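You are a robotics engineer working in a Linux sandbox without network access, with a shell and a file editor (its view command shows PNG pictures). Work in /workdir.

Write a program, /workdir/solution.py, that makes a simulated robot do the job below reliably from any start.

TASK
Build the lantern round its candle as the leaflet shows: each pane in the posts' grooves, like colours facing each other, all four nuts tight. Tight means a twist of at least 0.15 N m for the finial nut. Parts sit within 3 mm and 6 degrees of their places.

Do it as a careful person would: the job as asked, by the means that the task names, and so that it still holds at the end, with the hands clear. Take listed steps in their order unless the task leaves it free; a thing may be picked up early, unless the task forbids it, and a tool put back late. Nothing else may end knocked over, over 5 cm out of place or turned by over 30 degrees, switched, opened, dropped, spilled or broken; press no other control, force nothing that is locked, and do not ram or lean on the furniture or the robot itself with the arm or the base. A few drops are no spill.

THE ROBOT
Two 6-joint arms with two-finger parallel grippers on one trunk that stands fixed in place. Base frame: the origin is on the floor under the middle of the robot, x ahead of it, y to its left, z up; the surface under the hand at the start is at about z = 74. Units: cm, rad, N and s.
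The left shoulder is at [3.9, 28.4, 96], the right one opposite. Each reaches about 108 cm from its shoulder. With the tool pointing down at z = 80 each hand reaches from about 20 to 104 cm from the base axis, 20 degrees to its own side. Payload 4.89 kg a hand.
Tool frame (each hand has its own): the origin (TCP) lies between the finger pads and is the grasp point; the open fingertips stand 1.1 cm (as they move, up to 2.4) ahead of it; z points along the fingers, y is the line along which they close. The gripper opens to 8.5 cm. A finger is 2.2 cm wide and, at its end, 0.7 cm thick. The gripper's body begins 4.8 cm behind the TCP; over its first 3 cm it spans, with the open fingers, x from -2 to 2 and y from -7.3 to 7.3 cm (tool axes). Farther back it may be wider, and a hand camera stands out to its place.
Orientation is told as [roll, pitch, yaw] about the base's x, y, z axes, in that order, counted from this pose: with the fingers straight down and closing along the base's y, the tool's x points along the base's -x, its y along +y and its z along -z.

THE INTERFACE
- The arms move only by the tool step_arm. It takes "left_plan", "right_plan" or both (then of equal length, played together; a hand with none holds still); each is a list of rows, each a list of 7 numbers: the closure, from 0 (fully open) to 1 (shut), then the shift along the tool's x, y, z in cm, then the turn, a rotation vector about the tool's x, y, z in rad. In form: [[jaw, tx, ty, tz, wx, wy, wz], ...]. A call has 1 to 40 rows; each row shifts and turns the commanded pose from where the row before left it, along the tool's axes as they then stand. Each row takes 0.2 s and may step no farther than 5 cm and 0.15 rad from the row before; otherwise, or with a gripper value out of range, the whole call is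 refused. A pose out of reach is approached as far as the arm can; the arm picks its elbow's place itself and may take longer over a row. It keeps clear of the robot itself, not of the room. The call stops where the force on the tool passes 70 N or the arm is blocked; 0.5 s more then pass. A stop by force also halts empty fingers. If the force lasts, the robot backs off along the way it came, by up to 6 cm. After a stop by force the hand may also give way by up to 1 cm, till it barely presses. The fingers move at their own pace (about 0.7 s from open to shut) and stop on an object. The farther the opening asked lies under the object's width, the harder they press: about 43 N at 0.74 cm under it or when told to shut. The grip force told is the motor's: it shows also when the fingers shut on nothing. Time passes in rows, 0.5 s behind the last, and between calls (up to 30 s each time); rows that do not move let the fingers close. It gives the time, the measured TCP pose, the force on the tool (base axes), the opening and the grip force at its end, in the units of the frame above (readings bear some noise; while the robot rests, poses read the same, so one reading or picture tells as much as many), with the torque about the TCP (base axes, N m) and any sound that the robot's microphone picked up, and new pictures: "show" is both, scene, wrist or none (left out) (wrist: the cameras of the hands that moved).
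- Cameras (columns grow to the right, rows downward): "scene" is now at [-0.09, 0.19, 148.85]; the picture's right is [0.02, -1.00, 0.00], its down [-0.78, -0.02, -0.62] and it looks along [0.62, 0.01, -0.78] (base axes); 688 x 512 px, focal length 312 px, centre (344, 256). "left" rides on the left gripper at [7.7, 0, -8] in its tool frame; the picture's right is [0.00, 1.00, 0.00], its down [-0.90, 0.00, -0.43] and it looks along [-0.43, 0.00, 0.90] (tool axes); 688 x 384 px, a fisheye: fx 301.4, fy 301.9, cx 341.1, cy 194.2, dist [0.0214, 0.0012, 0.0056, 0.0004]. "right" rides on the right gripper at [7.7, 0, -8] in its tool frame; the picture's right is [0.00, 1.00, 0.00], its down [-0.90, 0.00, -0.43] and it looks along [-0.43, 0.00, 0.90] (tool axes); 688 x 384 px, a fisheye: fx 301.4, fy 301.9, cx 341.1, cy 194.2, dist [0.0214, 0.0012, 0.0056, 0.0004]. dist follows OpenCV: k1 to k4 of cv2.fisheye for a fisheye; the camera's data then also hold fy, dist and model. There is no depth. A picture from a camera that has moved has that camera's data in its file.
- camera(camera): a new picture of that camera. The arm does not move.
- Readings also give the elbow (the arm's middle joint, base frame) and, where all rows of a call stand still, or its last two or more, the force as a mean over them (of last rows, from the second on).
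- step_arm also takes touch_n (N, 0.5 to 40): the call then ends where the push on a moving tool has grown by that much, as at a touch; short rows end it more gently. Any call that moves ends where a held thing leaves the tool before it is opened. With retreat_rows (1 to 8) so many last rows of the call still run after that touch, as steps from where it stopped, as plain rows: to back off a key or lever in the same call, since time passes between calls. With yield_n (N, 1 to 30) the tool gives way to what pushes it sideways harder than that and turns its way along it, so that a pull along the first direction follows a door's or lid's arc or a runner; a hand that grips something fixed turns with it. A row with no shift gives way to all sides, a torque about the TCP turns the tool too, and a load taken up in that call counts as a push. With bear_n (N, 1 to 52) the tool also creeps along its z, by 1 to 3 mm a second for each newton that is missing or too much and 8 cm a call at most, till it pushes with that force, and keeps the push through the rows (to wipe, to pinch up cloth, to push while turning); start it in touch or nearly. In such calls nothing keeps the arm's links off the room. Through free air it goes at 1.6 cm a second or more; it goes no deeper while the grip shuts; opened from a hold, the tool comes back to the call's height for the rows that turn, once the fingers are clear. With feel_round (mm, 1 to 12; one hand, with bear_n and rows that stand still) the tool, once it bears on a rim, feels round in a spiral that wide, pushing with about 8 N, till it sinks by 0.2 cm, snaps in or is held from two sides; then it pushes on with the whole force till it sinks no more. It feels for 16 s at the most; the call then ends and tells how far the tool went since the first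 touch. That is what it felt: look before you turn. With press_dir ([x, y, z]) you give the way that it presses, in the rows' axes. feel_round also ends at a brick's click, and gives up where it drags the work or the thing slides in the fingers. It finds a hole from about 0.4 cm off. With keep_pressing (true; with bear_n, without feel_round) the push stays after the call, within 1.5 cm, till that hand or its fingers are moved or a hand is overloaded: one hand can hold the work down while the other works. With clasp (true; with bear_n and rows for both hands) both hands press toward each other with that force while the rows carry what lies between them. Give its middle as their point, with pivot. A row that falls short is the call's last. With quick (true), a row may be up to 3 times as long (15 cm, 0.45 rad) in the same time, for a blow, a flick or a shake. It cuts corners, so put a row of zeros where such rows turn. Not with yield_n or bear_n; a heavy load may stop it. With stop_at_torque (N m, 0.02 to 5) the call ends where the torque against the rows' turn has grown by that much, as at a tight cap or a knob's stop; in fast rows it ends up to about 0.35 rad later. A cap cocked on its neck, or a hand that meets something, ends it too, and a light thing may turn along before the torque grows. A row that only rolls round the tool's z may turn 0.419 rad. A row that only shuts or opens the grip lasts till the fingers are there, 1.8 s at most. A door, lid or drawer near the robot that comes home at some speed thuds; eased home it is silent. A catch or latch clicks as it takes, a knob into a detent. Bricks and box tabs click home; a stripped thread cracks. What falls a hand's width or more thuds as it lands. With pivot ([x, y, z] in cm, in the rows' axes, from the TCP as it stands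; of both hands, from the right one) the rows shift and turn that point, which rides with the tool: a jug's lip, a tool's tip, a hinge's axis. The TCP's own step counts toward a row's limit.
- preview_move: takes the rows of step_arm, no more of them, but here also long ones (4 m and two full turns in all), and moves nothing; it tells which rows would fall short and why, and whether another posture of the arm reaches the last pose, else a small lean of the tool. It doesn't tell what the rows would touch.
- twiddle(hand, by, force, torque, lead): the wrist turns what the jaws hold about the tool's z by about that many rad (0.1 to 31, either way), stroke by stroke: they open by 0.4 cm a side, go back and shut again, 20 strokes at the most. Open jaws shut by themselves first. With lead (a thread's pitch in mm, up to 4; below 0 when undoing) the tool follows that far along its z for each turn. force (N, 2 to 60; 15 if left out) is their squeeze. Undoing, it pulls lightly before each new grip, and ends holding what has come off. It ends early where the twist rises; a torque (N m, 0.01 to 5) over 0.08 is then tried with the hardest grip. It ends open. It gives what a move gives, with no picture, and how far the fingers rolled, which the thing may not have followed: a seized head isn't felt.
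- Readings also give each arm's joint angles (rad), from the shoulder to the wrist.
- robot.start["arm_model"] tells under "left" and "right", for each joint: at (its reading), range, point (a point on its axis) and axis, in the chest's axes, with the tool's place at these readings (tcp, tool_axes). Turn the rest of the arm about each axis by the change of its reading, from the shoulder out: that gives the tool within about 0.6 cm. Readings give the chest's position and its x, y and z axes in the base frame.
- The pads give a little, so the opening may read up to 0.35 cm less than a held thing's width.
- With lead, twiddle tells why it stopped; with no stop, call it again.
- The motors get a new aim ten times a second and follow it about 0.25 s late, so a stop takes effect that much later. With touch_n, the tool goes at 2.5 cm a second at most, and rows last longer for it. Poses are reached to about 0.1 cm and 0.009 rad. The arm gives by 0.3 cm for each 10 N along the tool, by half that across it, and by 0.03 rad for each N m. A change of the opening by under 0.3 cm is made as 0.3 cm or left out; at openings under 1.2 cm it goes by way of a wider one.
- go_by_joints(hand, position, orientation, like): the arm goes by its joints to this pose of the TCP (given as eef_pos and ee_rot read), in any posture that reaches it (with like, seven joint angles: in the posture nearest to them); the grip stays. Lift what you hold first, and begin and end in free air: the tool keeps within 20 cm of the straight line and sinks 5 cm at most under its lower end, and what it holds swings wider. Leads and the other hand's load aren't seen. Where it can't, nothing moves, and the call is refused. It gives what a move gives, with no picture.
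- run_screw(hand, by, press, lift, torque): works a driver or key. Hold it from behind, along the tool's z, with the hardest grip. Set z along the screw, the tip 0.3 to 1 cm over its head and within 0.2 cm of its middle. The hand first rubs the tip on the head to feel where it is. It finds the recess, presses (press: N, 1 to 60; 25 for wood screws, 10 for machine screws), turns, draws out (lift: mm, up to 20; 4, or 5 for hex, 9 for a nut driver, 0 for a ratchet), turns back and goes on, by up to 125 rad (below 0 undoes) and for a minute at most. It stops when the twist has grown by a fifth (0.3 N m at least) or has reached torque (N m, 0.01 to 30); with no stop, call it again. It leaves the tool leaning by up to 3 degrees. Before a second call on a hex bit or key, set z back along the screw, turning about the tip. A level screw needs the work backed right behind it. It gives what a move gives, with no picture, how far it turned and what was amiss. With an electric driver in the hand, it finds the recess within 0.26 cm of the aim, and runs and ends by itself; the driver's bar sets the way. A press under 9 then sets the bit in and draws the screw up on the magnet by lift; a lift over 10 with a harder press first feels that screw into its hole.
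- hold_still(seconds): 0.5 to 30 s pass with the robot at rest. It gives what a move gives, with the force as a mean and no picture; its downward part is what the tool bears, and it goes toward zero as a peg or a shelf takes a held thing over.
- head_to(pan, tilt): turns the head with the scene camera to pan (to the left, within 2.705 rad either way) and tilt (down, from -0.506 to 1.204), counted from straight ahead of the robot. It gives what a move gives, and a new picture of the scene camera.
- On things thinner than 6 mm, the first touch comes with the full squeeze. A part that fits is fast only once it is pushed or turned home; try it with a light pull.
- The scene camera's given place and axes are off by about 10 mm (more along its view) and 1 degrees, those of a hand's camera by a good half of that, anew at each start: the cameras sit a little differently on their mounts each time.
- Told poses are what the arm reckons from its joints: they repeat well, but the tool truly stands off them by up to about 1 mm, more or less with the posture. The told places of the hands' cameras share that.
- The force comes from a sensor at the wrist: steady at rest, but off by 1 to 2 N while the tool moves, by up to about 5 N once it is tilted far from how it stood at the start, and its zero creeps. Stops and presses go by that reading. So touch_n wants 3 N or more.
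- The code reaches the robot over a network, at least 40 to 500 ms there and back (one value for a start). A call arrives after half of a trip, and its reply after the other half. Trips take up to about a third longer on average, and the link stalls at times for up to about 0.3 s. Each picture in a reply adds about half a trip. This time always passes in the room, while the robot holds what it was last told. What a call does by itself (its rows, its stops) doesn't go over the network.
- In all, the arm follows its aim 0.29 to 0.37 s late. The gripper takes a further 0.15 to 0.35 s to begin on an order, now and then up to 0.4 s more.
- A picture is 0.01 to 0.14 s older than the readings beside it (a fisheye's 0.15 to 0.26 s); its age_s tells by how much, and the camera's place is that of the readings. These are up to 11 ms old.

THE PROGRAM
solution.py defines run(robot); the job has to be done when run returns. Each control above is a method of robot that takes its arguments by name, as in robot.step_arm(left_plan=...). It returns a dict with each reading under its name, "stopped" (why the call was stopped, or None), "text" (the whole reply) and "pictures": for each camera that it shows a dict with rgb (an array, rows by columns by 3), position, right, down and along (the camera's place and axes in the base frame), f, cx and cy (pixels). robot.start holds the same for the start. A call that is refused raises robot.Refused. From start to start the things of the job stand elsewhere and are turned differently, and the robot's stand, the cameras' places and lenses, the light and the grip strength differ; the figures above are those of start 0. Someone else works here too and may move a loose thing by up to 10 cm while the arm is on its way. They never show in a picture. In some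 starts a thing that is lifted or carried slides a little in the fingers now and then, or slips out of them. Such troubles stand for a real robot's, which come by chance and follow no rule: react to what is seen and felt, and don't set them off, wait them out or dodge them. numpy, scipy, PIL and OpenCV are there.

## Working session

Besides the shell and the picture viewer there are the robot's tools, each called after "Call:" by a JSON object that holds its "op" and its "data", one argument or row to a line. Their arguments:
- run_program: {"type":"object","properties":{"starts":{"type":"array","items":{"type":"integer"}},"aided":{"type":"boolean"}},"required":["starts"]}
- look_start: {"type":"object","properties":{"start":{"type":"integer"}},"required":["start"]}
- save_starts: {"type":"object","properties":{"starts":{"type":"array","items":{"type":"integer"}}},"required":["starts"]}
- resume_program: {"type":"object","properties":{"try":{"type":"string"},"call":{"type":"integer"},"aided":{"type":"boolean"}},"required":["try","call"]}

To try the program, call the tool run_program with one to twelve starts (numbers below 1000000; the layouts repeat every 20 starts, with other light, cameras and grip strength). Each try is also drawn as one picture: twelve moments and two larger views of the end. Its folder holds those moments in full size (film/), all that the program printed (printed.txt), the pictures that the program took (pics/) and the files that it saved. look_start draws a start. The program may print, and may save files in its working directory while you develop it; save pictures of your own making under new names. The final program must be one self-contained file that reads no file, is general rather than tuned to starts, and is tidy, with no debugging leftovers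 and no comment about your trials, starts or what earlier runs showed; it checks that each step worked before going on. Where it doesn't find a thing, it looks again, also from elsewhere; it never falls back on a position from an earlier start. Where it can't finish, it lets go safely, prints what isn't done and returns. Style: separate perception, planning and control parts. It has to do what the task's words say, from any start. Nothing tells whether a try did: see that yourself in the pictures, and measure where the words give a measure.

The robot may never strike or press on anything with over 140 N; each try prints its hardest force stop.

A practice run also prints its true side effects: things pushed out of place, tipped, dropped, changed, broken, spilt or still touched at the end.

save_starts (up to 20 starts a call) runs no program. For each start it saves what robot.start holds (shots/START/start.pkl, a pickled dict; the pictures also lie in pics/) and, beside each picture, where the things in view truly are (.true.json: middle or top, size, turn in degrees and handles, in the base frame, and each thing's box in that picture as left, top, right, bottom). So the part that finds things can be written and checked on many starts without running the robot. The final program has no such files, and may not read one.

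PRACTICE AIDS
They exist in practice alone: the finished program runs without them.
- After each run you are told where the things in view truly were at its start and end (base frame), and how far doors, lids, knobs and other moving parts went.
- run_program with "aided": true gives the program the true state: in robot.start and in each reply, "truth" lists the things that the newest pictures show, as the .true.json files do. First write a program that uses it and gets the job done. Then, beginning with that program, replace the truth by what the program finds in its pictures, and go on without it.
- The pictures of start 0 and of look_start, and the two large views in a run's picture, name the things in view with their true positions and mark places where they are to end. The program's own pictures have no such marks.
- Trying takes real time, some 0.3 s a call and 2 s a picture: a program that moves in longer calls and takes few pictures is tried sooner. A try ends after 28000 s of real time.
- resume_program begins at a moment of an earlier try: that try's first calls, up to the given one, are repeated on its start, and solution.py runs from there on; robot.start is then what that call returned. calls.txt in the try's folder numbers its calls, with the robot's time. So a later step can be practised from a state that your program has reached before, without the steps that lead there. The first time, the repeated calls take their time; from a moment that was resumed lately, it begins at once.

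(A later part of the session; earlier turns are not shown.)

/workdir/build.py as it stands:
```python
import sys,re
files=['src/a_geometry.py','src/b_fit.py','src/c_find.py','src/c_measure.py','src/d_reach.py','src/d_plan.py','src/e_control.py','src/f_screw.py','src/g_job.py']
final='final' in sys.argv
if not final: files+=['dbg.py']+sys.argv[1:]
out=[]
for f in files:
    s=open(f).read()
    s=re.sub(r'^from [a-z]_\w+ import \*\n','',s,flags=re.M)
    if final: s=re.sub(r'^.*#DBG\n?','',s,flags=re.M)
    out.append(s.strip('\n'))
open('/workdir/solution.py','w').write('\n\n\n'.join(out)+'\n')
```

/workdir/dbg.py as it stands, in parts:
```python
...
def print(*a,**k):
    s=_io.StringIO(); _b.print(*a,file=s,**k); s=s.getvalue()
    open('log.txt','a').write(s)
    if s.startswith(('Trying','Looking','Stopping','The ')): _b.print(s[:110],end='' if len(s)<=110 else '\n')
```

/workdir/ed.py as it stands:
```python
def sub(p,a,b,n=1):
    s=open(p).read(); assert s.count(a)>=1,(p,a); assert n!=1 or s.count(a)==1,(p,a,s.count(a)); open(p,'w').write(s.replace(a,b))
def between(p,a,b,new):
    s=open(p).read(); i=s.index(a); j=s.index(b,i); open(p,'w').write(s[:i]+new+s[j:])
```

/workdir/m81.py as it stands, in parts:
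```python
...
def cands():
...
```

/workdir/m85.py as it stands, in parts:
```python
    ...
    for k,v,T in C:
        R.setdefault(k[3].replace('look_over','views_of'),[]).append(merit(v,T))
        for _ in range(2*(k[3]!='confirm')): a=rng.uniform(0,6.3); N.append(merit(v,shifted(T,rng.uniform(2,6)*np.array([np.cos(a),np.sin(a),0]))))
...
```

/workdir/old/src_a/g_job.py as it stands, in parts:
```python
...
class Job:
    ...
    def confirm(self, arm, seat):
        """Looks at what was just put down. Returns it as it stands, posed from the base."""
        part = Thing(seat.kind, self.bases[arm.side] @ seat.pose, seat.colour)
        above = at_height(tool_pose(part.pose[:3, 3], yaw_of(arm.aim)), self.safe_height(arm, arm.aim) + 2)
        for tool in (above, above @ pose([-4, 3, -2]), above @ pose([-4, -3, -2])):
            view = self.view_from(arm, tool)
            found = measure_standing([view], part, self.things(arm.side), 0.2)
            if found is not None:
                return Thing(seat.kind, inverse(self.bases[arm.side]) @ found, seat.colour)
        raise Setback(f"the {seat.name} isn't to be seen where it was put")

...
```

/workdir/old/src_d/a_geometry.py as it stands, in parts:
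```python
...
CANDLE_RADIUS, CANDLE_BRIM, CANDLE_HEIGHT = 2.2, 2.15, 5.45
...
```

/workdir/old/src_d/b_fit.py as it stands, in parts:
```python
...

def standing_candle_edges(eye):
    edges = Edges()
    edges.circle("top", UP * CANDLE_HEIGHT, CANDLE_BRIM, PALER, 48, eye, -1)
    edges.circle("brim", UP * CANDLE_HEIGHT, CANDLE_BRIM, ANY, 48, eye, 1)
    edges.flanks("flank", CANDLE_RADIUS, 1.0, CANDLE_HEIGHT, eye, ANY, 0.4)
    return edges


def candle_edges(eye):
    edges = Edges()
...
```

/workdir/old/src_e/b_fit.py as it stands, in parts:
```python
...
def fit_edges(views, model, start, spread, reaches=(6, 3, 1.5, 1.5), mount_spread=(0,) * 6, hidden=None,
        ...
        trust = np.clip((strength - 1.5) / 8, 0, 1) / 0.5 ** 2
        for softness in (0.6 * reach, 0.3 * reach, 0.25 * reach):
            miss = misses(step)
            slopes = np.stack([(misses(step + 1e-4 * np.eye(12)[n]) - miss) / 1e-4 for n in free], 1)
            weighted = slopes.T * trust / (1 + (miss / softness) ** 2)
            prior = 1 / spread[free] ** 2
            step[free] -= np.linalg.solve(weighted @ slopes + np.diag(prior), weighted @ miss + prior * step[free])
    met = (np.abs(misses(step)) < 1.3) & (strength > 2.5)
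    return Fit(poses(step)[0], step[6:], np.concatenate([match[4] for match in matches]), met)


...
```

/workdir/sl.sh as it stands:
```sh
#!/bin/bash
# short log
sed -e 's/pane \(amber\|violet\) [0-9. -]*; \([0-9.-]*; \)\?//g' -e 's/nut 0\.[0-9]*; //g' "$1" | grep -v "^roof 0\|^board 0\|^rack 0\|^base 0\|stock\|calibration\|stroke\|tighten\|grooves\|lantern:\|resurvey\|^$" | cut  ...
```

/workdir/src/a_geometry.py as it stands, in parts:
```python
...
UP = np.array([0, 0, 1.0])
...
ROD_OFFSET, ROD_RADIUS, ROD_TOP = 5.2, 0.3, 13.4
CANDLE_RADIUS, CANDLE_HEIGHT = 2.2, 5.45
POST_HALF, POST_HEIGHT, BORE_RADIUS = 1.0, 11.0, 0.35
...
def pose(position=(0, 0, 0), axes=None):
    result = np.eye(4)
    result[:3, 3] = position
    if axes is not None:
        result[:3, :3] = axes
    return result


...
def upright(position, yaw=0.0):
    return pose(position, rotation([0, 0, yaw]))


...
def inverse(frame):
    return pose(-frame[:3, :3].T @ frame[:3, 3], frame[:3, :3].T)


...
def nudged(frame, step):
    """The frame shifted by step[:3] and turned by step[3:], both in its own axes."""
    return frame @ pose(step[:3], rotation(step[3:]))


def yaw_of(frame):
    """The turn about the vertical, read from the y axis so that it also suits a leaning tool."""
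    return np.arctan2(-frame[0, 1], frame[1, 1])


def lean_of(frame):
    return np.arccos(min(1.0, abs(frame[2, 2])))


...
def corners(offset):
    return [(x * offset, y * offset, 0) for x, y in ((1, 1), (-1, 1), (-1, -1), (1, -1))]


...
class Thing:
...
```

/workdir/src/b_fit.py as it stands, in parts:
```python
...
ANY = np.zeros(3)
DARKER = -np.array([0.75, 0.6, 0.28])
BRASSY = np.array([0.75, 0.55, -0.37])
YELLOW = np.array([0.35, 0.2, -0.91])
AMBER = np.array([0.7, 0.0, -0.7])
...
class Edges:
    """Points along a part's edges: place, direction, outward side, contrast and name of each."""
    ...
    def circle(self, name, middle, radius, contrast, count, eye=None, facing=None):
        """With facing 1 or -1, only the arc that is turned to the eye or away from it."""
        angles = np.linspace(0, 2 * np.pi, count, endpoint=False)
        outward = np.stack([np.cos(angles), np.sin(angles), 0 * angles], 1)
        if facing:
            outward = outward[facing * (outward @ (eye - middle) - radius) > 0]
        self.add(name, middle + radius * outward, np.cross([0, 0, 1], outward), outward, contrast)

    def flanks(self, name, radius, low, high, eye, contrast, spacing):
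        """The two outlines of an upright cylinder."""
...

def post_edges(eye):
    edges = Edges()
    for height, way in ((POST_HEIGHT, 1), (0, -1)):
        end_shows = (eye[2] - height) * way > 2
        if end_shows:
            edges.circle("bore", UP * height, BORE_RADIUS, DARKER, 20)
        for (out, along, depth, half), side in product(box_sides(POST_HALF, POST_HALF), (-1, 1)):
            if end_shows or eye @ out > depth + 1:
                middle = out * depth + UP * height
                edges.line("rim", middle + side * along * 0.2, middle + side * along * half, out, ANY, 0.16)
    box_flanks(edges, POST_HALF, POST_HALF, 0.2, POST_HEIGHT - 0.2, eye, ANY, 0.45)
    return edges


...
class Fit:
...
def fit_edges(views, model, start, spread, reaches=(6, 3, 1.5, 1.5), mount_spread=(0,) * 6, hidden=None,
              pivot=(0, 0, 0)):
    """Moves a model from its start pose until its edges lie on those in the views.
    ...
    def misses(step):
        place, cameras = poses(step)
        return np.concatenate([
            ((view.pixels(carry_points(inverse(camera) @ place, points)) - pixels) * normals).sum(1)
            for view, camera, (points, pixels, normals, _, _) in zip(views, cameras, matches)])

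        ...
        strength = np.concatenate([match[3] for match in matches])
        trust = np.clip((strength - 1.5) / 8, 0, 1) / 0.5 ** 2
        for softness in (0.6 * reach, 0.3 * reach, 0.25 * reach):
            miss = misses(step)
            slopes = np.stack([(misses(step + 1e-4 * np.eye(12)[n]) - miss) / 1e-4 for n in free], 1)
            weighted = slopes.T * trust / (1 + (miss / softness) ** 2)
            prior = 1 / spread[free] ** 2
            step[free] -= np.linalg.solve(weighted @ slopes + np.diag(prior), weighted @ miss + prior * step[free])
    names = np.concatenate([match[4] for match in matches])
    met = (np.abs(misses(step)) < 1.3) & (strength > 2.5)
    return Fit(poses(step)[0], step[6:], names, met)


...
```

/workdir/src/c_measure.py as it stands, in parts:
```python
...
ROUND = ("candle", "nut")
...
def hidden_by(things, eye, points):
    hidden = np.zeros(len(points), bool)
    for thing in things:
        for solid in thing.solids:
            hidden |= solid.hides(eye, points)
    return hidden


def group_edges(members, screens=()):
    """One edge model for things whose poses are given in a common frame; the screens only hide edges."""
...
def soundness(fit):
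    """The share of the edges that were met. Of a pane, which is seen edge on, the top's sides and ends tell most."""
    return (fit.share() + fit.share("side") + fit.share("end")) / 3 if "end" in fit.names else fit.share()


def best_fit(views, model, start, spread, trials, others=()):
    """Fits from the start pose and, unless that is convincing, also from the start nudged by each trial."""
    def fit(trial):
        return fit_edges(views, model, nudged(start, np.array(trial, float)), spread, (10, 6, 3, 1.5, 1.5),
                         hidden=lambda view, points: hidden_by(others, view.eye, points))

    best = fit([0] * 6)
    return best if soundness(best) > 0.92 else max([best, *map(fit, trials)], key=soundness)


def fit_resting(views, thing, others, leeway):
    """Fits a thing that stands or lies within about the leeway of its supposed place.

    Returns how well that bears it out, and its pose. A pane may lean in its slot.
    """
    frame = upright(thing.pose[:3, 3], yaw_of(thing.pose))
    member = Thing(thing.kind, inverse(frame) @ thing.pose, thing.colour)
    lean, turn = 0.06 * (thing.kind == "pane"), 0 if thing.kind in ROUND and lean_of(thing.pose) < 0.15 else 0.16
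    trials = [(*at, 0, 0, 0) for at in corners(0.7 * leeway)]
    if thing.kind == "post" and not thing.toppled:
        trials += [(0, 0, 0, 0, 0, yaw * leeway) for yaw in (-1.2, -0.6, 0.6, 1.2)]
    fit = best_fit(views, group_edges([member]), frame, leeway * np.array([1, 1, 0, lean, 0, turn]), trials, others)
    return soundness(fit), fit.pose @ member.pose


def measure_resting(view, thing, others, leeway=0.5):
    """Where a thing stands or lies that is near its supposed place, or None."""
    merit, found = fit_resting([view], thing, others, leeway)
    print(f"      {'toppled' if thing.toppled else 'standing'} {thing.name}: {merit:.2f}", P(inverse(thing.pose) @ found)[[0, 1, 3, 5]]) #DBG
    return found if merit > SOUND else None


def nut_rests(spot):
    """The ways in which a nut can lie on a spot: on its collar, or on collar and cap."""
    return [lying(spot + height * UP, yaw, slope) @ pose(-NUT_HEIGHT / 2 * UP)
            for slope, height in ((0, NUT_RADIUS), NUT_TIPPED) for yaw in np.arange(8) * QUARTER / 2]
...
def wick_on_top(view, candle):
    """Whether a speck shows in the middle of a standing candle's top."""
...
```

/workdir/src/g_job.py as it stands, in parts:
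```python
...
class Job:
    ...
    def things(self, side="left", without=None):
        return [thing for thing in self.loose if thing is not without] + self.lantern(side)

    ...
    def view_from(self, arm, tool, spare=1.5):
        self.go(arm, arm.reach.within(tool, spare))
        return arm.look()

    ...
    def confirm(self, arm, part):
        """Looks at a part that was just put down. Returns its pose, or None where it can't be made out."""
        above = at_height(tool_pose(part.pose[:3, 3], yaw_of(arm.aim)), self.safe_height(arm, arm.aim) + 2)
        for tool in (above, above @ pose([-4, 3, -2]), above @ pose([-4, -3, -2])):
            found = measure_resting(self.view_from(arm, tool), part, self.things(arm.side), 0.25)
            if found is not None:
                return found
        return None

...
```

```bash
cd /workdir && python3 - <<'E'
from ed import *
p='src/b_fit.py'
sub(p,'''    met = (np.abs(misses(step)) < 1.3) & (strength > 2.5)''','''    met = (np.abs(misses(step)) < 1.3) & (strength > 2.5)''')
sub(p,'''DARKER = -np.array([0.75, 0.6, 0.28])
''','''DARKER = -np.array([0.75, 0.6, 0.28])
PALER = np.array([0.4, 0.5, 0.77])
''')
sub(p,'''def post_edges(eye):''','''def standing_candle_edges(eye):
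    edges = Edges()
    edges.circle("brim", UP * CANDLE_HEIGHT, CANDLE_BRIM, PALER, 48)
    edges.circle("foot", UP * 0, CANDLE_RADIUS, ANY, 24, eye, 1)
    edges.flanks("flank", CANDLE_RADIUS, 0, CANDLE_HEIGHT - 1, eye, ANY, 0.9)
    return edges


def post_edges(eye):''')
sub('src/a_geometry.py','CANDLE_RADIUS, CANDLE_HEIGHT = 2.2, 5.45','CANDLE_RADIUS, CANDLE_BRIM, CANDLE_HEIGHT = 2.2, 2.17, 5.45')
sub(p,'''    met = (np.abs(misses(step)) < 1.3) & (strength > 2.5)''','''    met = (np.abs(misses(step)) < reaches[-1] - 0.2) & (strength > 2.5)''')
sub(p,'''    names = np.concatenate([match[4] for match in matches])
''','')
sub(p,'step[6:], names, met)','step[6:], np.concatenate([match[4] for match in matches]), met)')
p='src/c_measure.py'
between(p,'def best_fit','def fit_resting','')
between(p,'def fit_resting','def measure_resting','''def fit_resting(views, thing, others, leeway):
    """Fits a thing that stands or lies within about the leeway of its supposed place.

    Returns how well that bears it out, and its pose. A pane may lean in its slot, and a candle's brim is rounded.
    """
    frame = upright(thing.pose[:3, 3], yaw_of(thing.pose))
    member = Thing(thing.kind, inverse(frame) @ thing.pose, thing.colour)
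    model = standing_candle_edges if thing.kind == "candle" and not thing.toppled else group_edges([member])
    reaches = (10, 6, 3, 2.5) if thing.kind == "candle" else (10, 6, 3, 1.5, 1.5)
    lean, turn = 0.06 * (thing.kind == "pane"), 0 if thing.kind in ROUND and lean_of(thing.pose) < 0.15 else 0.16
    trials = [(*at, 0, 0, 0) for at in corners(0.7 * leeway)]
    if thing.kind == "post" and not thing.toppled:
        trials += [(0, 0, 0, 0, 0, yaw * leeway) for yaw in (-1.2, -0.6, 0.6, 1.2)]

    def fit(trial):
        return fit_edges(views, model, nudged(frame, np.array(trial, float)), leeway * np.array([1, 1, 0, lean, 0, turn]),
                         reaches, hidden=lambda view, points: hidden_by(others, view.eye, points))

    best = fit([0] * 6)
    if soundness(best) < 0.92:
        best = max([best, *map(fit, trials)], key=soundness)
    return soundness(best), best.pose @ member.pose


''')
E
grep -n "best_fit\|fit_edges(" src/*.py | cut -c1-170; cat > m86.py <<'E'
from m81 import *
R={}
for k,v,T in cands():
    m,f=fit_resting([v],Thing('candle',T),[],.5); R.setdefault(k[3].replace('look_over','views_of'),[]).append((round(m,2),k[:3],np.round(f[:2,3]-T[:2,3],2).tolist(),wick_on_top(v,Thing('candle',f)) if k[3]=='confirm' else ''))
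for k,a in R.items(): print(k,sorted(a)[:8],np.median([x[0] for x in a]),np.std([x[2] for x in a if x[0]>.8],0))
print([x for x in R['confirm'] if not x[3]])
E
python3 m86.py | grep -v speck
```

```text
src/b_fit.py:277:def fit_edges(views, model, start, spread, reaches=(6, 3, 1.5, 1.5), mount_spread=(0,) * 6, hidden=None,
src/b_fit.py:314:    fit = fit_edges(views, base_edges, base, (2, 2, 0.15, 0, 0, 0.1), (16, 10, 5, 2.5, 1.5, 1.5),
src/c_measure.py:56:        return fit_edges(views, model, nudged(frame, np.array(trial, float)), leeway * np.array([1, 1, 0, lean, 0, turn]),
src/c_measure.py:125:    fit = fit_edges(views, EDGES[guess.name], guess.pose, spread, (12, 8, 5, 3, 1.5, 1.5), pivot=middle,
src/c_measure.py:145:    fit = fit_edges(views, post_edges, post, (0.06, 0.06, 0, 0, 0, 0.15),
src/c_measure.py:177:    fit = fit_edges([view], model, raised(frame, -drop), (0.03, 0.06, 0.15, 0.005, 0.003, 0.005), (6, 3, 1.5))
src/c_measure.py:203:    return fit_edges(views, model, base, (leeway, leeway, 0, 0, 0, 0.1 * leeway), (4 + 8 * leeway, 5, 2.5, 1.5, 1.5),
views_of [(0.0, (23, 42, 28), [0.0, 0.0], ''), (0.62, (23, 52, 28), [-0.75, 0.12], ''), (0.94, (29, 12, 24), [-0.01, 0.02], ''), (0.96, (23, 44, 45), [0.01, -0.0], ''), (0.96, (29, 19, 24), [-0.06, 0.03], ''), (0.97, (20, 8, 24), [-0.02, 0.01], ''), (0.97, (21, 19, 24), [-0.15, -0.03], ''), (0.97, (21, 19, 37), [-0.13, -0.02], '')] 0.99 [0.031 0.011]
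pick_up [(0.21, (25, 25, 25), [0.35, 0.18], ''), (0.26, (20, 8, 25), [-0.68, -0.18], ''), (0.34, (23, 44, 46), [-0.04, 0.1], ''), (0.4, (23, 49, 25), [-0.49, -0.51], ''), (0.84, (22, 20, 25), [-0.0, -0.02], ''), (0.85, (22, 20, 39), [-0.0, -0.02], ''), (0.87, (29, 2, 25), [0.0, -0.01], ''), (0.88, (25, 23, 25), [-0.03, 0.03], '')] 0.97 [0.046 0.026]
confirm [(0.0, (22, 24, 53), [0.0, 0.0], np.False_), (0.0, (23, 42, 46), [0.0, 0.0], np.False_), (0.0, (23, 44, 44), [0.0, 0.0], np.False_), (0.44, (23, 52, 53), [0.02, -0.08], np.False_), (0.55, (23, 52, 26), [0.16, 0.9], np.False_), (0.58, (23, 42, 26), [-0.49, 0.16], np.False_), (0.61, (29, 12, 26), [-0.15, 0.37], np.False_), (0.8, (29, 12, 27), [0.51, 0.64], np.False_)] 1.0 [0.134 0.12 ]
[(0.0, (22, 24, 53), [0.0, 0.0], np.False_), (1.0, (22, 24, 58), [0.05, 0.01], np.False_), (0.58, (23, 42, 26), [-0.49, 0.16], np.False_), (0.94, (23, 42, 27), [-0.66, 0.52], np.False_), (0.0, (23, 42, 46), [0.0, 0.0], np.False_), (0.0, (23, 44, 44), [0.0, 0.0], np.False_), (0.55, (23, 52, 26), [0.16, 0.9], np.False_), (0.92, (23, 52, 27), [0.58, 0.65], np.False_), (0.44, (23, 52, 53), [0.02, -0.08], np.False_), (0.61, (29, 12, 26), [-0.15, 0.37], np.False_), (0.8, (29, 12, 27), [0.51, 0.64], np.False_)]
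```

```bash
cd /workdir && python3 - <<'E'
from ed import *
sub('src/g_job.py','''            found = measure_resting(self.view_from(arm, tool), part, self.things(arm.side), 0.25)
            if found is not None:
                return found''','''            view = self.view_from(arm, tool)
            found = measure_resting(view, part, self.things(arm.side), 0.25)
            if found is not None and (part.kind != "candle" or wick_on_top(view, Thing("candle", found))):
                return found''')
E
./sl.sh runs/029_start7/log.txt | sed -n 18,75p | cut -c1-150; ls runs/029_start7/film | tail -4
```

```text
Looking again: the post left the left hand.
posts [0.0, 0.9, 0.95, 0.88]
post 0.33;         guess 1.15 [88.514 34.926 79.725] [-0.27  -0.468  0.841]
        guess 1.14 [70.5   13.    75.096] [0. 1. 0.]
        guess 1.13 [55.845 37.495 75.096] [-0.574 -0.819  0.   ]
        guess 1.1 [81.025 11.925 75.864] [-0.086  0.986  0.14 ]
        guess 1.09 [70.5   11.    75.096] [0. 1. 0.]
        guess 1.08 [76.     6.5   75.096] [1. 0. 0.]
        guess 1.07 [80.539 13.734 76.616] [-0.084 -0.957  0.276]
        guess 1.06 [64.345 30.995 75.096] [-0.574 -0.819  0.   ]
        post: 0.91 475 -1.32 [87.628 36.388 80.9  ] [-0.01   0.001  1.   ]
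        post: 0.91 475 -1.32 [87.629 36.389 80.899] [-0.01   0.001  1.   ]
        post: 0.91 475 -1.32 [87.629 36.389 80.899] [-0.01   0.001  1.   ]
        post: 0.25 674 -0.37 [58.195 33.055 80.011] [ 0.081 -0.037  0.996]
        post: 0.27 678 -0.52 [58.01  32.863 80.122] [0.01  0.026 1.   ]
        post: 0.25 616 -0.08 [57.956 32.972 79.661] [0.004 0.014 1.   ]
        post: 0.55 205 1.31 [88.828 34.569 78.385] [-0.269 -0.24   0.933]
        post: 0.50 544 0.18 [69.907 13.215 75.92 ] [ 0.016  0.984 -0.178]
        post: 0.85 198 1.86 [55.806 38.461 73.331] [-0.609 -0.793 -0.   ]
        post: 0.47 559 0.32 [81.469 11.859 75.228] [ 0.007  1.    -0.012]
        post: 0.43 525 0.37 [69.937 11.37  76.337] [-0.027  0.951  0.307]
        post: 0.51 552 -0.25 [76.539  7.202 75.734] [ 1.    -0.003 -0.001]
        post: 0.41 685 0.11 [80.92  12.922 76.108] [-0.086 -0.987  0.137]
        post: 0.47 395 1.91 [63.926 30.822 74.594] [-0.583 -0.771 -0.255]
   [view 42 t=336 views_of]      standing post: 0.98 [0.266 0.227 0.    0.002]
   t=336.1 left post from [87.975 33.322] yaw 1.47 tilt 0.0 to [5.2 5.2 1.2]
   [view 43 t=346 pick_up]      standing post: 0.97 [ 0.034 -0.016  0.     0.008]
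   [view 44 t=362 hover]      held post: 0.89 0.32
      lowered 6 -0.03 [ 1.1 -1.   1.3]
   [view 45 t=393 confirm]      standing post: 0.89 [0.012 0.063 0.    0.003]
      seated [0.012 0.063 0.003]
   [view 46 t=398 views_of]      standing post: 0.99 [-0.059 -0.018  0.     0.002]
   t=398.5 left post from [87.622 36.374] yaw -0.15 tilt 0.0 to [-5.2  5.2  1.2]
   [view 47 t=402 pick_up]      standing post: 1.00 [ 0.004 -0.003  0.    -0.   ]
SHALLOW 3.0
   [view 48 t=416 hover]      held post: 0.57 0.04
      SLID post: 0.90 3.02
      lowered 6 -0.08 [ 0.5 -1.   1.7]
   [view 49 t=437 confirm]      standing post: 0.81 [-0.012  0.058  0.     0.016]
      seated [-0.012  0.058  0.016]
   [view 50 t=447 views_of]      standing post: 0.98 [0.225 0.205 0.    0.003]
   t=446.6 left post from [82.059 40.557] yaw -1.67 tilt 0.0 to [-5.2 -5.2  1.2]
   [view 51 t=451 pick_up]      standing post: 0.99 [-0.022 -0.014  0.     0.002]
DROP at row 19
DROPPED at [72.69 12.8  99.87]
Looking again: the post left the left hand.
posts [0.0, 0.0, 0.72, 0.0]
post 0.21;         guess 1.27 [70.851 15.009 80.245] [0.064 0.729 0.682]
        guess 1.21 [81.744 34.307 81.125] [-0.228 -0.49   0.841]
        guess 1.21 [81.    14.054 77.264] [-0.   -0.99  0.14]
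        guess 1.21 [69.979 12.479 75.096] [0.087 0.996 0.   ]
        guess 1.19 [75.021  6.521 75.096] [-0.996 -0.087  0.   ]
        guess 1.17 [81.039 11.734 76.616] [-0.084 -0.957  0.276]
        guess 1.16 [71.324 13.485 76.496] [0.423 0.906 0.   ]
        guess 1.15 [70.516 16.927 79.725] [0.094 0.532 0.841]
        post: 0.32 588 -1.57 [79.344 12.204 81.183] [-0.027 -0.021  0.999]
        post: 0.31 553 -1.20 [79.263 12.124 80.799] [-0.009 -0.03   1.   ]
        post: 0.33 619 -1.46 [79.324 11.717 81.166] [-0.127  0.047  0.991]
08_875s.png
09_1024s.png
10_1210s.png
11_1442s.png
```

View /workdir/runs/029_start7/film.png

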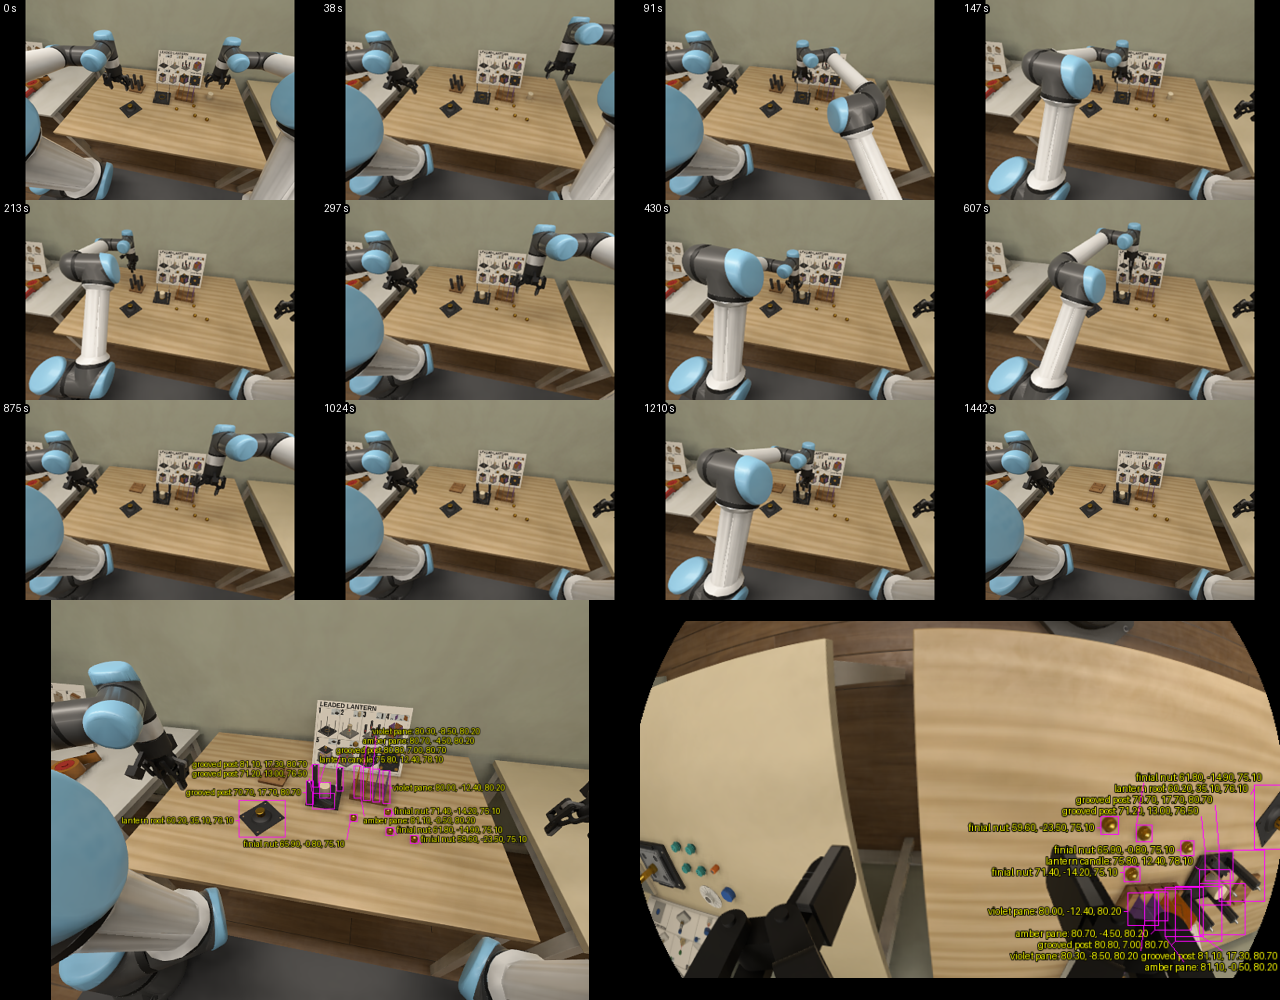

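```bash
cd /workdir && python3 build.py && python3 -c "import solution"; rm -f runs/00*/view*.pkl runs/01*/view*.pkl; df -h . | tail -1
```

```text
/dev/vda        252G  9.0G   73G  12% /
```

Call:
{"op": "run_program", "data": {
  "starts": [30,31,32,33,34,36,37,38]
}}

```text
start 30: the program ran to its end; ended at 1274 s after 617 calls; force stops 0; side effects: none; picture: runs/030_start30/film.png
truly, at the start (base frame, cm): lantern candle middle [55.5, -22.5, 76.9], turned 149.0 degrees; grooved post middle [70.0, 16.0, 80.9], turned -82.0 degrees; grooved post middle [70.9, 9.4, 80.9], turned -82.0 degrees; grooved post middle [76.5, 16.9, 80.9], turned -82.0 degrees; grooved post middle [77.5, 10.4, 80.9], turned -82.0 degrees; amber pane middle [70.9, -16.0, 80.2], turned -24.0 degrees; violet pane middle [66.0, -27.0, 80.2], turned -24.0 degrees; amber pane middle [69.3, -19.7, 80.2], turned -24.0 degrees; violet pane middle [67.6, -23.3, 80.2], turned -24.0 degrees; lantern roof middle [57.9, 17.2, 76.1], turned -95.0 degrees; finial nut middle [79.6, -19.2, 75.1], turned 22.0 degrees; finial nut middle [70.4, -38.0, 75.1], turned 163.0 degrees; finial nut middle [52.5, -0.4, 75.1], turned 13.0 degrees; finial nut middle [64.7, -34.2, 75.1], turned 140.0 degrees; peg board middle [73.7, 13.2, 75.5], turned -82.0 degrees; pane rack middle [68.4, -21.5, 75.7], turned -114.0 degrees
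truly, at the end (base frame, cm): grooved post middle [71.2, -7.9, 80.7], turned 89.0 degrees; grooved post middle [60.7, -7.7, 80.7], turned 0.0 degrees; grooved post middle [60.9, 2.7, 80.7], turned -90.0 degrees; violet pane middle [66.0, -7.8, 80.6], turned -1.0 degrees; amber pane middle [60.8, -2.5, 80.6], turned -91.0 degrees; lantern roof middle [66.0, -2.6, 88.3], turned -91.0 degrees; finial nut middle [71.2, 2.6, 87.6], turned 173.0 degrees; finial nut middle [60.8, -7.7, 87.6], turned -151.0 degrees; finial nut middle [71.2, -7.8, 87.6], turned 132.0 degrees; finial nut middle [60.8, 2.7, 87.6], turned -155.0 degrees
The lantern is built, and its four nuts are tight.

start 31: the program ran to its end; ended at 1426 s after 684 calls; force stops 0; side effects: none; picture: runs/030_start31/film.png
truly, at the start (base frame, cm): lantern candle middle [60.8, -32.4, 76.9], turned 112.0 degrees; grooved post middle [70.3, 22.1, 80.9], turned -105.0 degrees; grooved post middle [68.6, 15.7, 80.9], turned -105.0 degrees; grooved post middle [76.7, 20.4, 80.9], turned -105.0 degrees; grooved post middle [75.0, 14.0, 80.9], turned -105.0 degrees; amber pane middle [74.3, -16.2, 80.2], turned 6.0 degrees; violet pane middle [75.7, -28.2, 80.2], turned 6.0 degrees; amber pane middle [74.8, -20.2, 80.2], turned 6.0 degrees; violet pane middle [75.2, -24.2, 80.2], turned 6.0 degrees; lantern roof middle [45.6, 14.6, 76.1], turned 110.0 degrees; finial nut middle [62.4, -17.0, 75.1], turned 174.0 degrees; finial nut middle [85.6, -31.5, 75.1], turned 62.0 degrees; finial nut middle [79.0, -5.9, 75.1], turned 108.0 degrees; finial nut middle [52.1, -3.3, 75.1], turned 173.0 degrees; peg board middle [72.6, 18.1, 75.5], turned -105.0 degrees; pane rack middle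 [75.0, -22.2, 75.7], turned -84.0 degrees
truly, at the end (base frame, cm): grooved post middle [60.7, -7.8, 80.7], turned 0.0 degrees; grooved post middle [71.1, -7.7, 80.7], turned 90.0 degrees; grooved post middle [60.8, 2.7, 80.7], turned -90.0 degrees; amber pane middle [60.8, -2.6, 80.6], turned 89.0 degrees; violet pane middle [66.0, -7.7, 80.6], turned 0.0 degrees; lantern roof middle [66.0, -2.5, 88.3], turned 90.0 degrees; finial nut middle [60.8, 2.7, 87.6], turned -134.0 degrees; finial nut middle [71.2, 2.6, 87.6], turned 159.0 degrees; finial nut middle [60.8, -7.7, 87.6], turned 27.0 degrees; finial nut middle [71.2, -7.8, 87.6], turned -58.0 degrees
Looking again: the amber pane left the right hand.
The lantern is built, and its four nuts are tight.

start 32: the program ran to its end; ended at 1495 s after 673 calls; force stops 0; side effects: none; picture: runs/030_start32/film.png
truly, at the start (base frame, cm): lantern candle middle [59.4, -15.5, 76.9], turned -15.0 degrees; grooved post middle [65.3, 19.3, 80.9], turned -81.0 degrees; grooved post middle [66.3, 12.8, 80.9], turned -81.0 degrees; grooved post middle [71.8, 20.3, 80.9], turned -81.0 degrees; grooved post middle [72.9, 13.8, 80.9], turned -81.0 degrees; amber pane middle [75.4, -21.6, 80.2], turned -5.0 degrees; violet pane middle [74.3, -33.5, 80.2], turned -5.0 degrees; amber pane middle [75.0, -25.6, 80.2], turned -5.0 degrees; violet pane middle [74.6, -29.5, 80.2], turned -5.0 degrees; lantern roof middle [39.7, 13.6, 76.1], turned 131.0 degrees; finial nut middle [53.4, -5.5, 75.1], turned 75.0 degrees; finial nut middle [54.9, -24.4, 75.1], turned 132.0 degrees; finial nut middle [76.4, -5.3, 75.1], turned 99.0 degrees; finial nut middle [75.6, -38.8, 75.1], turned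 88.0 degrees; pane rack middle [74.8, -27.5, 75.7], turned -95.0 degrees; lantern base middle [66.0, -2.5, 80.7], turned -90.0 degrees
truly, at the end (base frame, cm): grooved post middle [71.2, -7.8, 80.7], turned 90.0 degrees; grooved post middle [60.9, -7.8, 80.7], turned 0.0 degrees; grooved post middle [60.8, 2.6, 80.7], turned -90.0 degrees; violet pane middle [66.1, -7.8, 80.6], turned 0.0 degrees; amber pane middle [60.9, -2.7, 80.6], turned -89.0 degrees; lantern roof middle [66.0, -2.5, 88.3], turned 90.0 degrees; finial nut middle [60.8, 2.6, 87.6], turned -150.0 degrees; finial nut middle [60.8, -7.8, 87.6], turned -178.0 degrees; finial nut middle [71.2, -7.8, 87.6], turned 17.0 degrees; finial nut middle [71.2, 2.6, 87.6], turned 119.0 degrees
The lantern is built, and its four nuts are tight.

start 33: the program ran to its end; ended at 1595 s after 736 calls; force stops 0; side effects: none; picture: runs/030_start33/film.png
truly, at the start (base frame, cm): lantern candle middle [93.0, -30.5, 76.9], turned -36.0 degrees; grooved post middle [84.4, 19.1, 80.9], turned -93.0 degrees; grooved post middle [84.0, 12.5, 80.9], turned -93.0 degrees; grooved post middle [91.0, 18.8, 80.9], turned -93.0 degrees; grooved post middle [90.6, 12.2, 80.9], turned -93.0 degrees; amber pane middle [80.8, -24.0, 80.2], turned -26.0 degrees; violet pane middle [75.6, -34.8, 80.2], turned -26.0 degrees; amber pane middle [79.1, -27.6, 80.2], turned -26.0 degrees; violet pane middle [77.3, -31.2, 80.2], turned -26.0 degrees; lantern roof middle [63.4, 18.4, 76.1], turned -70.0 degrees; finial nut middle [66.5, -2.5, 75.1], turned -25.0 degrees; finial nut middle [101.5, -41.0, 75.1], turned -133.0 degrees; finial nut middle [61.2, -23.1, 75.1], turned 98.0 degrees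; pane rack middle [78.2, -29.4, 75.7], turned -116.0 degrees; peg board middle [87.5, 15.6, 75.5], turned -93.0 degrees
truly, at the end (base frame, cm): grooved post middle [75.7, -12.7, 80.7], turned -1.0 degrees; grooved post middle [75.9, -2.2, 80.7], turned -90.0 degrees; grooved post middle [86.3, -2.5, 80.7], turned 180.0 degrees; violet pane middle [80.8, -12.7, 80.6], turned -1.0 degrees; amber pane middle [75.7, -7.5, 80.6], turned -91.0 degrees; violet pane middle [81.0, -2.4, 80.6], turned -1.0 degrees; lantern roof middle [81.0, -7.6, 88.3], turned -91.0 degrees; finial nut middle [86.2, -2.4, 87.6], turned 111.0 degrees; finial nut middle [86.1, -12.8, 87.6], turned -12.0 degrees; finial nut middle [75.7, -12.7, 87.6], turned -148.0 degrees; finial nut middle [75.8, -2.3, 87.6], turned 92.0 degrees
Looking again: the fingers didn't close on the nut.
The lantern is built, and its four nuts are tight.

start 34: the program ran to its end; ended at 1764 s after 690 calls; force stops 0; side effects: none; picture: runs/030_start34/film.png
truly, at the start (base frame, cm): lantern candle middle [47.6, -39.6, 76.9], turned 84.0 degrees; grooved post middle [73.2, 20.3, 80.9], turned -118.0 degrees; grooved post middle [70.1, 14.5, 80.9], turned -118.0 degrees; grooved post middle [79.0, 17.2, 80.9], turned -118.0 degrees; grooved post middle [75.9, 11.4, 80.9], turned -118.0 degrees; amber pane middle [67.6, -24.0, 80.2], turned -15.0 degrees; violet pane middle [64.5, -35.6, 80.2], turned -15.0 degrees; amber pane middle [66.6, -27.9, 80.2], turned -15.0 degrees; violet pane middle [65.5, -31.8, 80.2], turned -15.0 degrees; lantern roof middle [53.2, 23.4, 76.1], turned -157.0 degrees; finial nut middle [52.0, -12.6, 75.1], turned -14.0 degrees; finial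 nut middle [72.4, -13.7, 75.1], turned -118.0 degrees; finial nut middle [60.4, 10.8, 75.1], turned -155.0 degrees; finial nut middle [47.8, -5.3, 75.1], turned 57.0 degrees; pane rack middle [66.1, -29.8, 75.7], turned -105.0 degrees; peg board middle [74.5, 15.8, 75.5], turned -118.0 degrees
truly, at the end (base frame, cm): grooved post middle [60.7, -7.7, 80.7], turned -1.0 degrees; grooved post middle [71.2, -7.8, 80.7], turned 90.0 degrees; grooved post middle [60.9, 2.8, 80.7], turned -90.0 degrees; violet pane middle [65.8, -7.7, 80.6], turned 0.0 degrees; amber pane middle [60.8, -2.5, 80.6], turned -91.0 degrees; lantern roof middle [66.0, -2.5, 88.3], turned 179.0 degrees; finial nut middle [60.8, 2.7, 87.6], turned 118.0 degrees; finial nut middle [71.2, 2.7, 87.6], turned 121.0 degrees; finial nut middle [60.8, -7.7, 87.6], turned -22.0 degrees; finial nut middle [71.2, -7.7, 87.6], turned 90.0 degrees; pane rack middle [66.1, -29.8, 75.7], turned -105.0 degrees
Looking again: the nut left the right hand.
Looking again: the roof isn't where it was seen.
The lantern is built, and its four nuts are tight.

start 36: the program ran to its end; ended at 1426 s after 634 calls; force stops 0; side effects: none; picture: runs/030_start36/film.png
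truly, at the start (base frame, cm): lantern candle middle [48.4, 7.3, 76.9], turned -147.0 degrees; grooved post middle [75.0, 24.6, 80.9], turned -56.0 degrees; grooved post middle [78.7, 19.1, 80.9], turned -56.0 degrees; grooved post middle [80.5, 28.2, 80.9], turned -56.0 degrees; grooved post middle [84.1, 22.7, 80.9], turned -56.0 degrees; amber pane middle [63.8, -11.8, 80.2], turned 36.0 degrees; violet pane middle [70.9, -21.5, 80.2], turned 36.0 degrees; amber pane middle [66.2, -15.0, 80.2], turned 36.0 degrees; violet pane middle [68.6, -18.3, 80.2], turned 36.0 degrees; lantern roof middle [57.6, 22.4, 76.1], turned -154.0 degrees; finial nut middle [56.3, 9.5, 75.1], turned -129.0 degrees; finial nut middle [59.3, -1.8, 75.1], turned 10.0 degrees; finial nut middle [53.4, -24.6, 75.1], turned -131.0 degrees; finial nut middle [54.5, -2.2, 75.1], turned 116.0 degrees; pane rack middle [67.4, -16.7, 75.7], turned -54.0 degrees; lantern base middle [71.0, 2.5, 80.7], turned -90.0 degrees
truly, at the end (base frame, cm): grooved post middle [76.2, -2.7, 80.7], turned 90.0 degrees; grooved post middle [65.7, -2.7, 80.7], turned 0.0 degrees; grooved post middle [65.8, 7.8, 80.7], turned -90.0 degrees; grooved post middle [76.3, 7.6, 80.7], turned 180.0 degrees; amber pane middle [65.8, 2.6, 80.6], turned 89.0 degrees; amber pane middle [76.2, 2.5, 80.6], turned 90.0 degrees; violet pane middle [70.9, -2.7, 80.6], turned 0.0 degrees; lantern roof middle [71.0, 2.5, 88.3], turned 180.0 degrees; finial nut middle [76.2, 7.7, 87.6], turned 18.0 degrees; finial nut middle [76.2, -2.7, 87.6], turned 71.0 degrees; finial nut middle [65.8, 7.7, 87.6], turned -81.0 degrees; finial nut middle [65.8, -2.7, 87.6], turned -112.0 degrees
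The lantern is built, and its four nuts are tight.

start 37: the program ran to its end; ended at 1668 s after 811 calls; force stops 0; side effects: none; picture: runs/030_start37/film.png
truly, at the start (base frame, cm): lantern candle middle [70.7, -10.7, 76.9], turned 5.0 degrees; grooved post middle [72.1, 30.8, 80.9], turned -58.0 degrees; grooved post middle [75.5, 25.2, 80.9], turned -58.0 degrees; grooved post middle [77.7, 34.3, 80.9], turned -58.0 degrees; grooved post middle [81.1, 28.7, 80.9], turned -58.0 degrees; amber pane middle [82.9, -4.1, 80.2], turned -8.0 degrees; violet pane middle [81.2, -16.0, 80.2], turned -8.0 degrees; amber pane middle [82.4, -8.1, 80.2], turned -8.0 degrees; violet pane middle [81.8, -12.0, 80.2], turned -8.0 degrees; lantern roof middle [48.9, 17.3, 76.1], turned -110.0 degrees; finial nut middle [85.4, 10.4, 75.1], turned 73.0 degrees; finial nut middle [44.1, -20.7, 75.1], turned -52.0 degrees; finial nut middle [50.7, -16.7, 75.1], turned -117.0 degrees; finial nut middle [60.0, -11.5, 75.1], turned -44.0 degrees; peg board middle [76.6, 29.8, 75.5], turned -58.0 degrees; lantern base middle [71.0, 7.5, 80.7], turned -90.0 degrees
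truly, at the end (base frame, cm): grooved post middle [76.2, 2.2, 80.7], turned 90.0 degrees; grooved post middle [65.8, 2.3, 80.7], turned 0.0 degrees; grooved post middle [65.8, 12.7, 80.7], turned -90.0 degrees; violet pane middle [70.9, 2.2, 80.6], turned 0.0 degrees; amber pane middle [65.8, 7.5, 80.6], turned -91.0 degrees; lantern roof middle [70.9, 7.4, 88.3], turned -91.0 degrees; finial nut middle [76.2, 12.6, 87.6], turned -13.0 degrees; finial nut middle [76.1, 2.2, 87.6], turned 71.0 degrees; finial nut middle [65.8, 12.7, 87.6], turned -58.0 degrees; finial nut middle [65.7, 2.3, 87.6], turned 99.0 degrees
Looking again: the violet pane has slid in the fingers.
Looking again: the nut left the right hand.
Looking again: the nut left the right hand.
The lantern is built, and its four nuts are tight.

start 38: the program ran to its end; ended at 1429 s after 638 calls; force stops 0; side effects: none; picture: runs/030_start38/film.png
truly, at the start (base frame, cm): lantern candle middle [88.3, 10.9, 76.9], turned 93.0 degrees; grooved post middle [75.4, 26.7, 80.9], turned -94.0 degrees; grooved post middle [74.9, 20.1, 80.9], turned -94.0 degrees; grooved post middle [82.0, 26.2, 80.9], turned -94.0 degrees; grooved post middle [81.5, 19.6, 80.9], turned -94.0 degrees; amber pane middle [77.3, -3.6, 80.2], turned -2.0 degrees; violet pane middle [77.0, -15.6, 80.2], turned -2.0 degrees; amber pane middle [77.2, -7.6, 80.2], turned -2.0 degrees; violet pane middle [77.1, -11.6, 80.2], turned -2.0 degrees; lantern roof middle [62.5, 34.8, 76.1], turned -100.0 degrees; finial nut middle [57.5, 3.3, 75.1], turned -155.0 degrees; finial nut middle [63.9, -3.0, 75.1], turned 166.0 degrees; finial nut middle [73.5, -29.5, 75.1], turned -99.0 degrees; finial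 nut middle [56.7, -20.2, 75.1], turned 78.0 degrees; pane rack middle [77.1, -9.6, 75.7], turned -92.0 degrees; peg board middle [78.5, 23.1, 75.5], turned -94.0 degrees
truly, at the end (base frame, cm): grooved post middle [70.7, 2.3, 80.7], turned 0.0 degrees; grooved post middle [81.2, 2.2, 80.7], turned 89.0 degrees; grooved post middle [70.9, 12.8, 80.7], turned -91.0 degrees; amber pane middle [70.7, 7.5, 80.6], turned -91.0 degrees; violet pane middle [75.9, 2.3, 80.6], turned -1.0 degrees; lantern roof middle [76.0, 7.5, 88.3], turned -91.0 degrees; finial nut middle [70.8, 12.7, 87.6], turned -91.0 degrees; finial nut middle [81.2, 12.6, 87.6], turned -178.0 degrees; finial nut middle [70.8, 2.3, 87.6], turned 42.0 degrees; finial nut middle [81.2, 2.2, 87.6], turned -152.0 degrees
The lantern is built, and its four nuts are tight.
```

```bash
cd /workdir; cat > ev.sh <<'E'
#!/bin/bash
for d in runs/$1_start*; do echo "== $d"; grep -E " from \[|caught at|Looking|SLID|sunk|putting back|lowered (9|12)|attitude" $d/log.txt | sed -e 's/ \+/ /g' -e 's/\[view [0-9]* t=[0-9]* [a-z_]*\]//g' | awk '/ from \[/{cur=$2" "$3" "$4" "$1; next} /caught/{n++; last=$0; c=cur; next} {if(n)print "   ",c,"caught x"n,last; n=0; print "   ",cur,"|",$0} END{if(n)print "   ",c,"caught x"n,last}' | cut -c1-170; done
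E
chmod +x ev.sh; ./ev.sh 030; grep -h "turns" runs/030*/log.txt
```

```text
== runs/030_start30
    right amber pane t=384.2 caught x2  caught at [ 0. -0.05 -0.05 10.98]
== runs/030_start31
    right amber pane t=459.1 | Looking again: the amber pane left the right hand.
    right amber pane t=557.3 caught x1  caught at [ 0. 0. 0. 10.96]
    right nut from t=838.6 |  attitude 0.92 0.62 0.72
    right nut from t=989.4 |  SLID nut: 0.75 0.03
== runs/030_start32
    right amber pane t=560.6 caught x2  caught at [ 0. 0. 0. 10.98]
== runs/030_start33
    left post from t=407.3 |  SLID post: 0.84 0.31
    right nut from t=1045.7 | Looking again: the fingers didn't close on the nut.
    right nut from t=1130.5 |  attitude 0.89 0.69 0.78
    right nut from t=1458.2 |  SLID nut: 0.94 0.23
== runs/030_start34
    right nut from t=227.9 | Looking again: the nut left the right hand.
    left post from t=340.0 |  SLID post: 0.94 0.31
    left post from t=391.5 |  SLID post: 1.00 2.18
    left roof from t=920.5 | Looking again: the roof isn't where it was seen.
    left nut from t=1239.8 |  SLID nut: 0.97 0.72
== runs/030_start36
    left candle from t=140.5 |  attitude 0.85 0.64 0.71
    right violet pane t=586.8 caught x1  caught at [ 0. 0. 0. 11.03]
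    right violet pane t=586.8 |  lowered 9 0.42 [-0.4 0.2 1.5]
    right violet pane t=586.8 |  lowered 12 0.41 [-0.4 0. 1.9]
    left nut from t=1277.2 |  SLID nut: 0.77 0.08
== runs/030_start37
    right violet pane t=544.9 |  SLID violet pane: 0.72 1.13
    right violet pane t=544.9 |  putting back
    right violet pane t=544.9 |  SLID violet pane: 0.84 1.13
    right violet pane t=544.9 caught x5  caught at [0. 0.05 0.05 2.94]
    right violet pane t=544.9 |  lowered 9 0.37 [ 0.1 -0.3 1. ]
    right violet pane t=544.9 |  lowered 12 0.37 [-0.2 -0.3 1.7]
    right violet pane t=544.9 | Looking again: the violet pane has slid in the fingers.
    right nut from t=1101.0 | Looking again: the nut left the right hand.
    right nut from t=1101.0 |  attitude 0.67 0.6 0.94
    right nut from t=1192.8 |  SLID nut: 0.62 0.01
    right nut from t=1192.8 |  attitude 0.69 0.85 0.69
    right nut from t=1455.7 | Looking again: the nut left the right hand.
== runs/030_start38
    left post from t=226.6 |  SLID post: 0.89 0.29
    right amber pane t=507.4 |  SLID amber pane: 1.00 0.67
      turns [-0.114  0.27   0.251 -0.378]
      turns [ 0.01   1.174 -0.374 -0.597]
      turns [-0.993  0.223 -0.194 -1.759]
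      turns [ 0.343  1.15   0.328 -0.366]
      turns [ 0.547  1.165 -0.302 -0.547]
      turns [ 1.297  0.847  0.464 -1.291]
      turns [ 1.004 -0.576  0.967 -0.287]
      turns [-0.082 -0.562  0.844  0.323]
```

```bash
cd /workdir && for d in runs/01[5-9]_* runs/02[0-8]_* runs/030_*; do f=$d/log.txt; [ -f $f ] || f=$d/printed.txt; grep -q "DROP at" $f && continue; grep -H "left the \(left\|right\) hand" $f | sed -e 's/runs\///' -e 's/\/[a-z]*.txt:/ /' | cut -c1-90; done; grep -n -B12 -A3 "didn't close" runs/030_start33/log.txt | grep -v "stroke\|tighten" | cut -c1-200
```

```text
019_start7 Looking again: the nut left the right hand.
019_start8 Looking again: the post left the left hand.
020_start8 Looking again: the nut left the left hand.
021_start12 Looking again: the post left the left hand.
021_start18 Looking again: the nut left the right hand.
021_start18 Looking again: the nut left the right hand.
021_start18 Looking again: the nut left the right hand.
021_start2 Looking again: the candle left the left hand.
025_start22 Looking again: the amber pane left the right hand.
025_start26 Looking again: the nut left the right hand.
025_start26 Looking again: the nut left the right hand.
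025_start26 Looking again: the nut left the right hand.
028_start26 Looking again: the nut left the right hand.
028_start26 Looking again: the nut left the left hand.
028_start26 Looking again: the nut left the right hand.
030_start31 Looking again: the amber pane left the right hand.
030_start34 Looking again: the nut left the right hand.
030_start37 Looking again: the nut left the right hand.
030_start37 Looking again: the nut left the right hand.
143-      turned 38.372
144-   [view 96 t=1046 views_of]      nut stands 1.0
145-   t=1045.7 right nut from [ 61.152 -23.105] yaw 1.31 tilt 0.0 to [-5.2 -5.2 12.5]
146-   [view 97 t=1052 pick_up]      standing nut: 1.00 [-0.027  0.038  0.     0.   ]
147:Looking again: the fingers didn't close on the nut.
148-      resurvey 0.8253128007699712 [ 0.056  0.031  0.     0.     0.    -0.001]
149-board 0.85
150-rack 0.71
```

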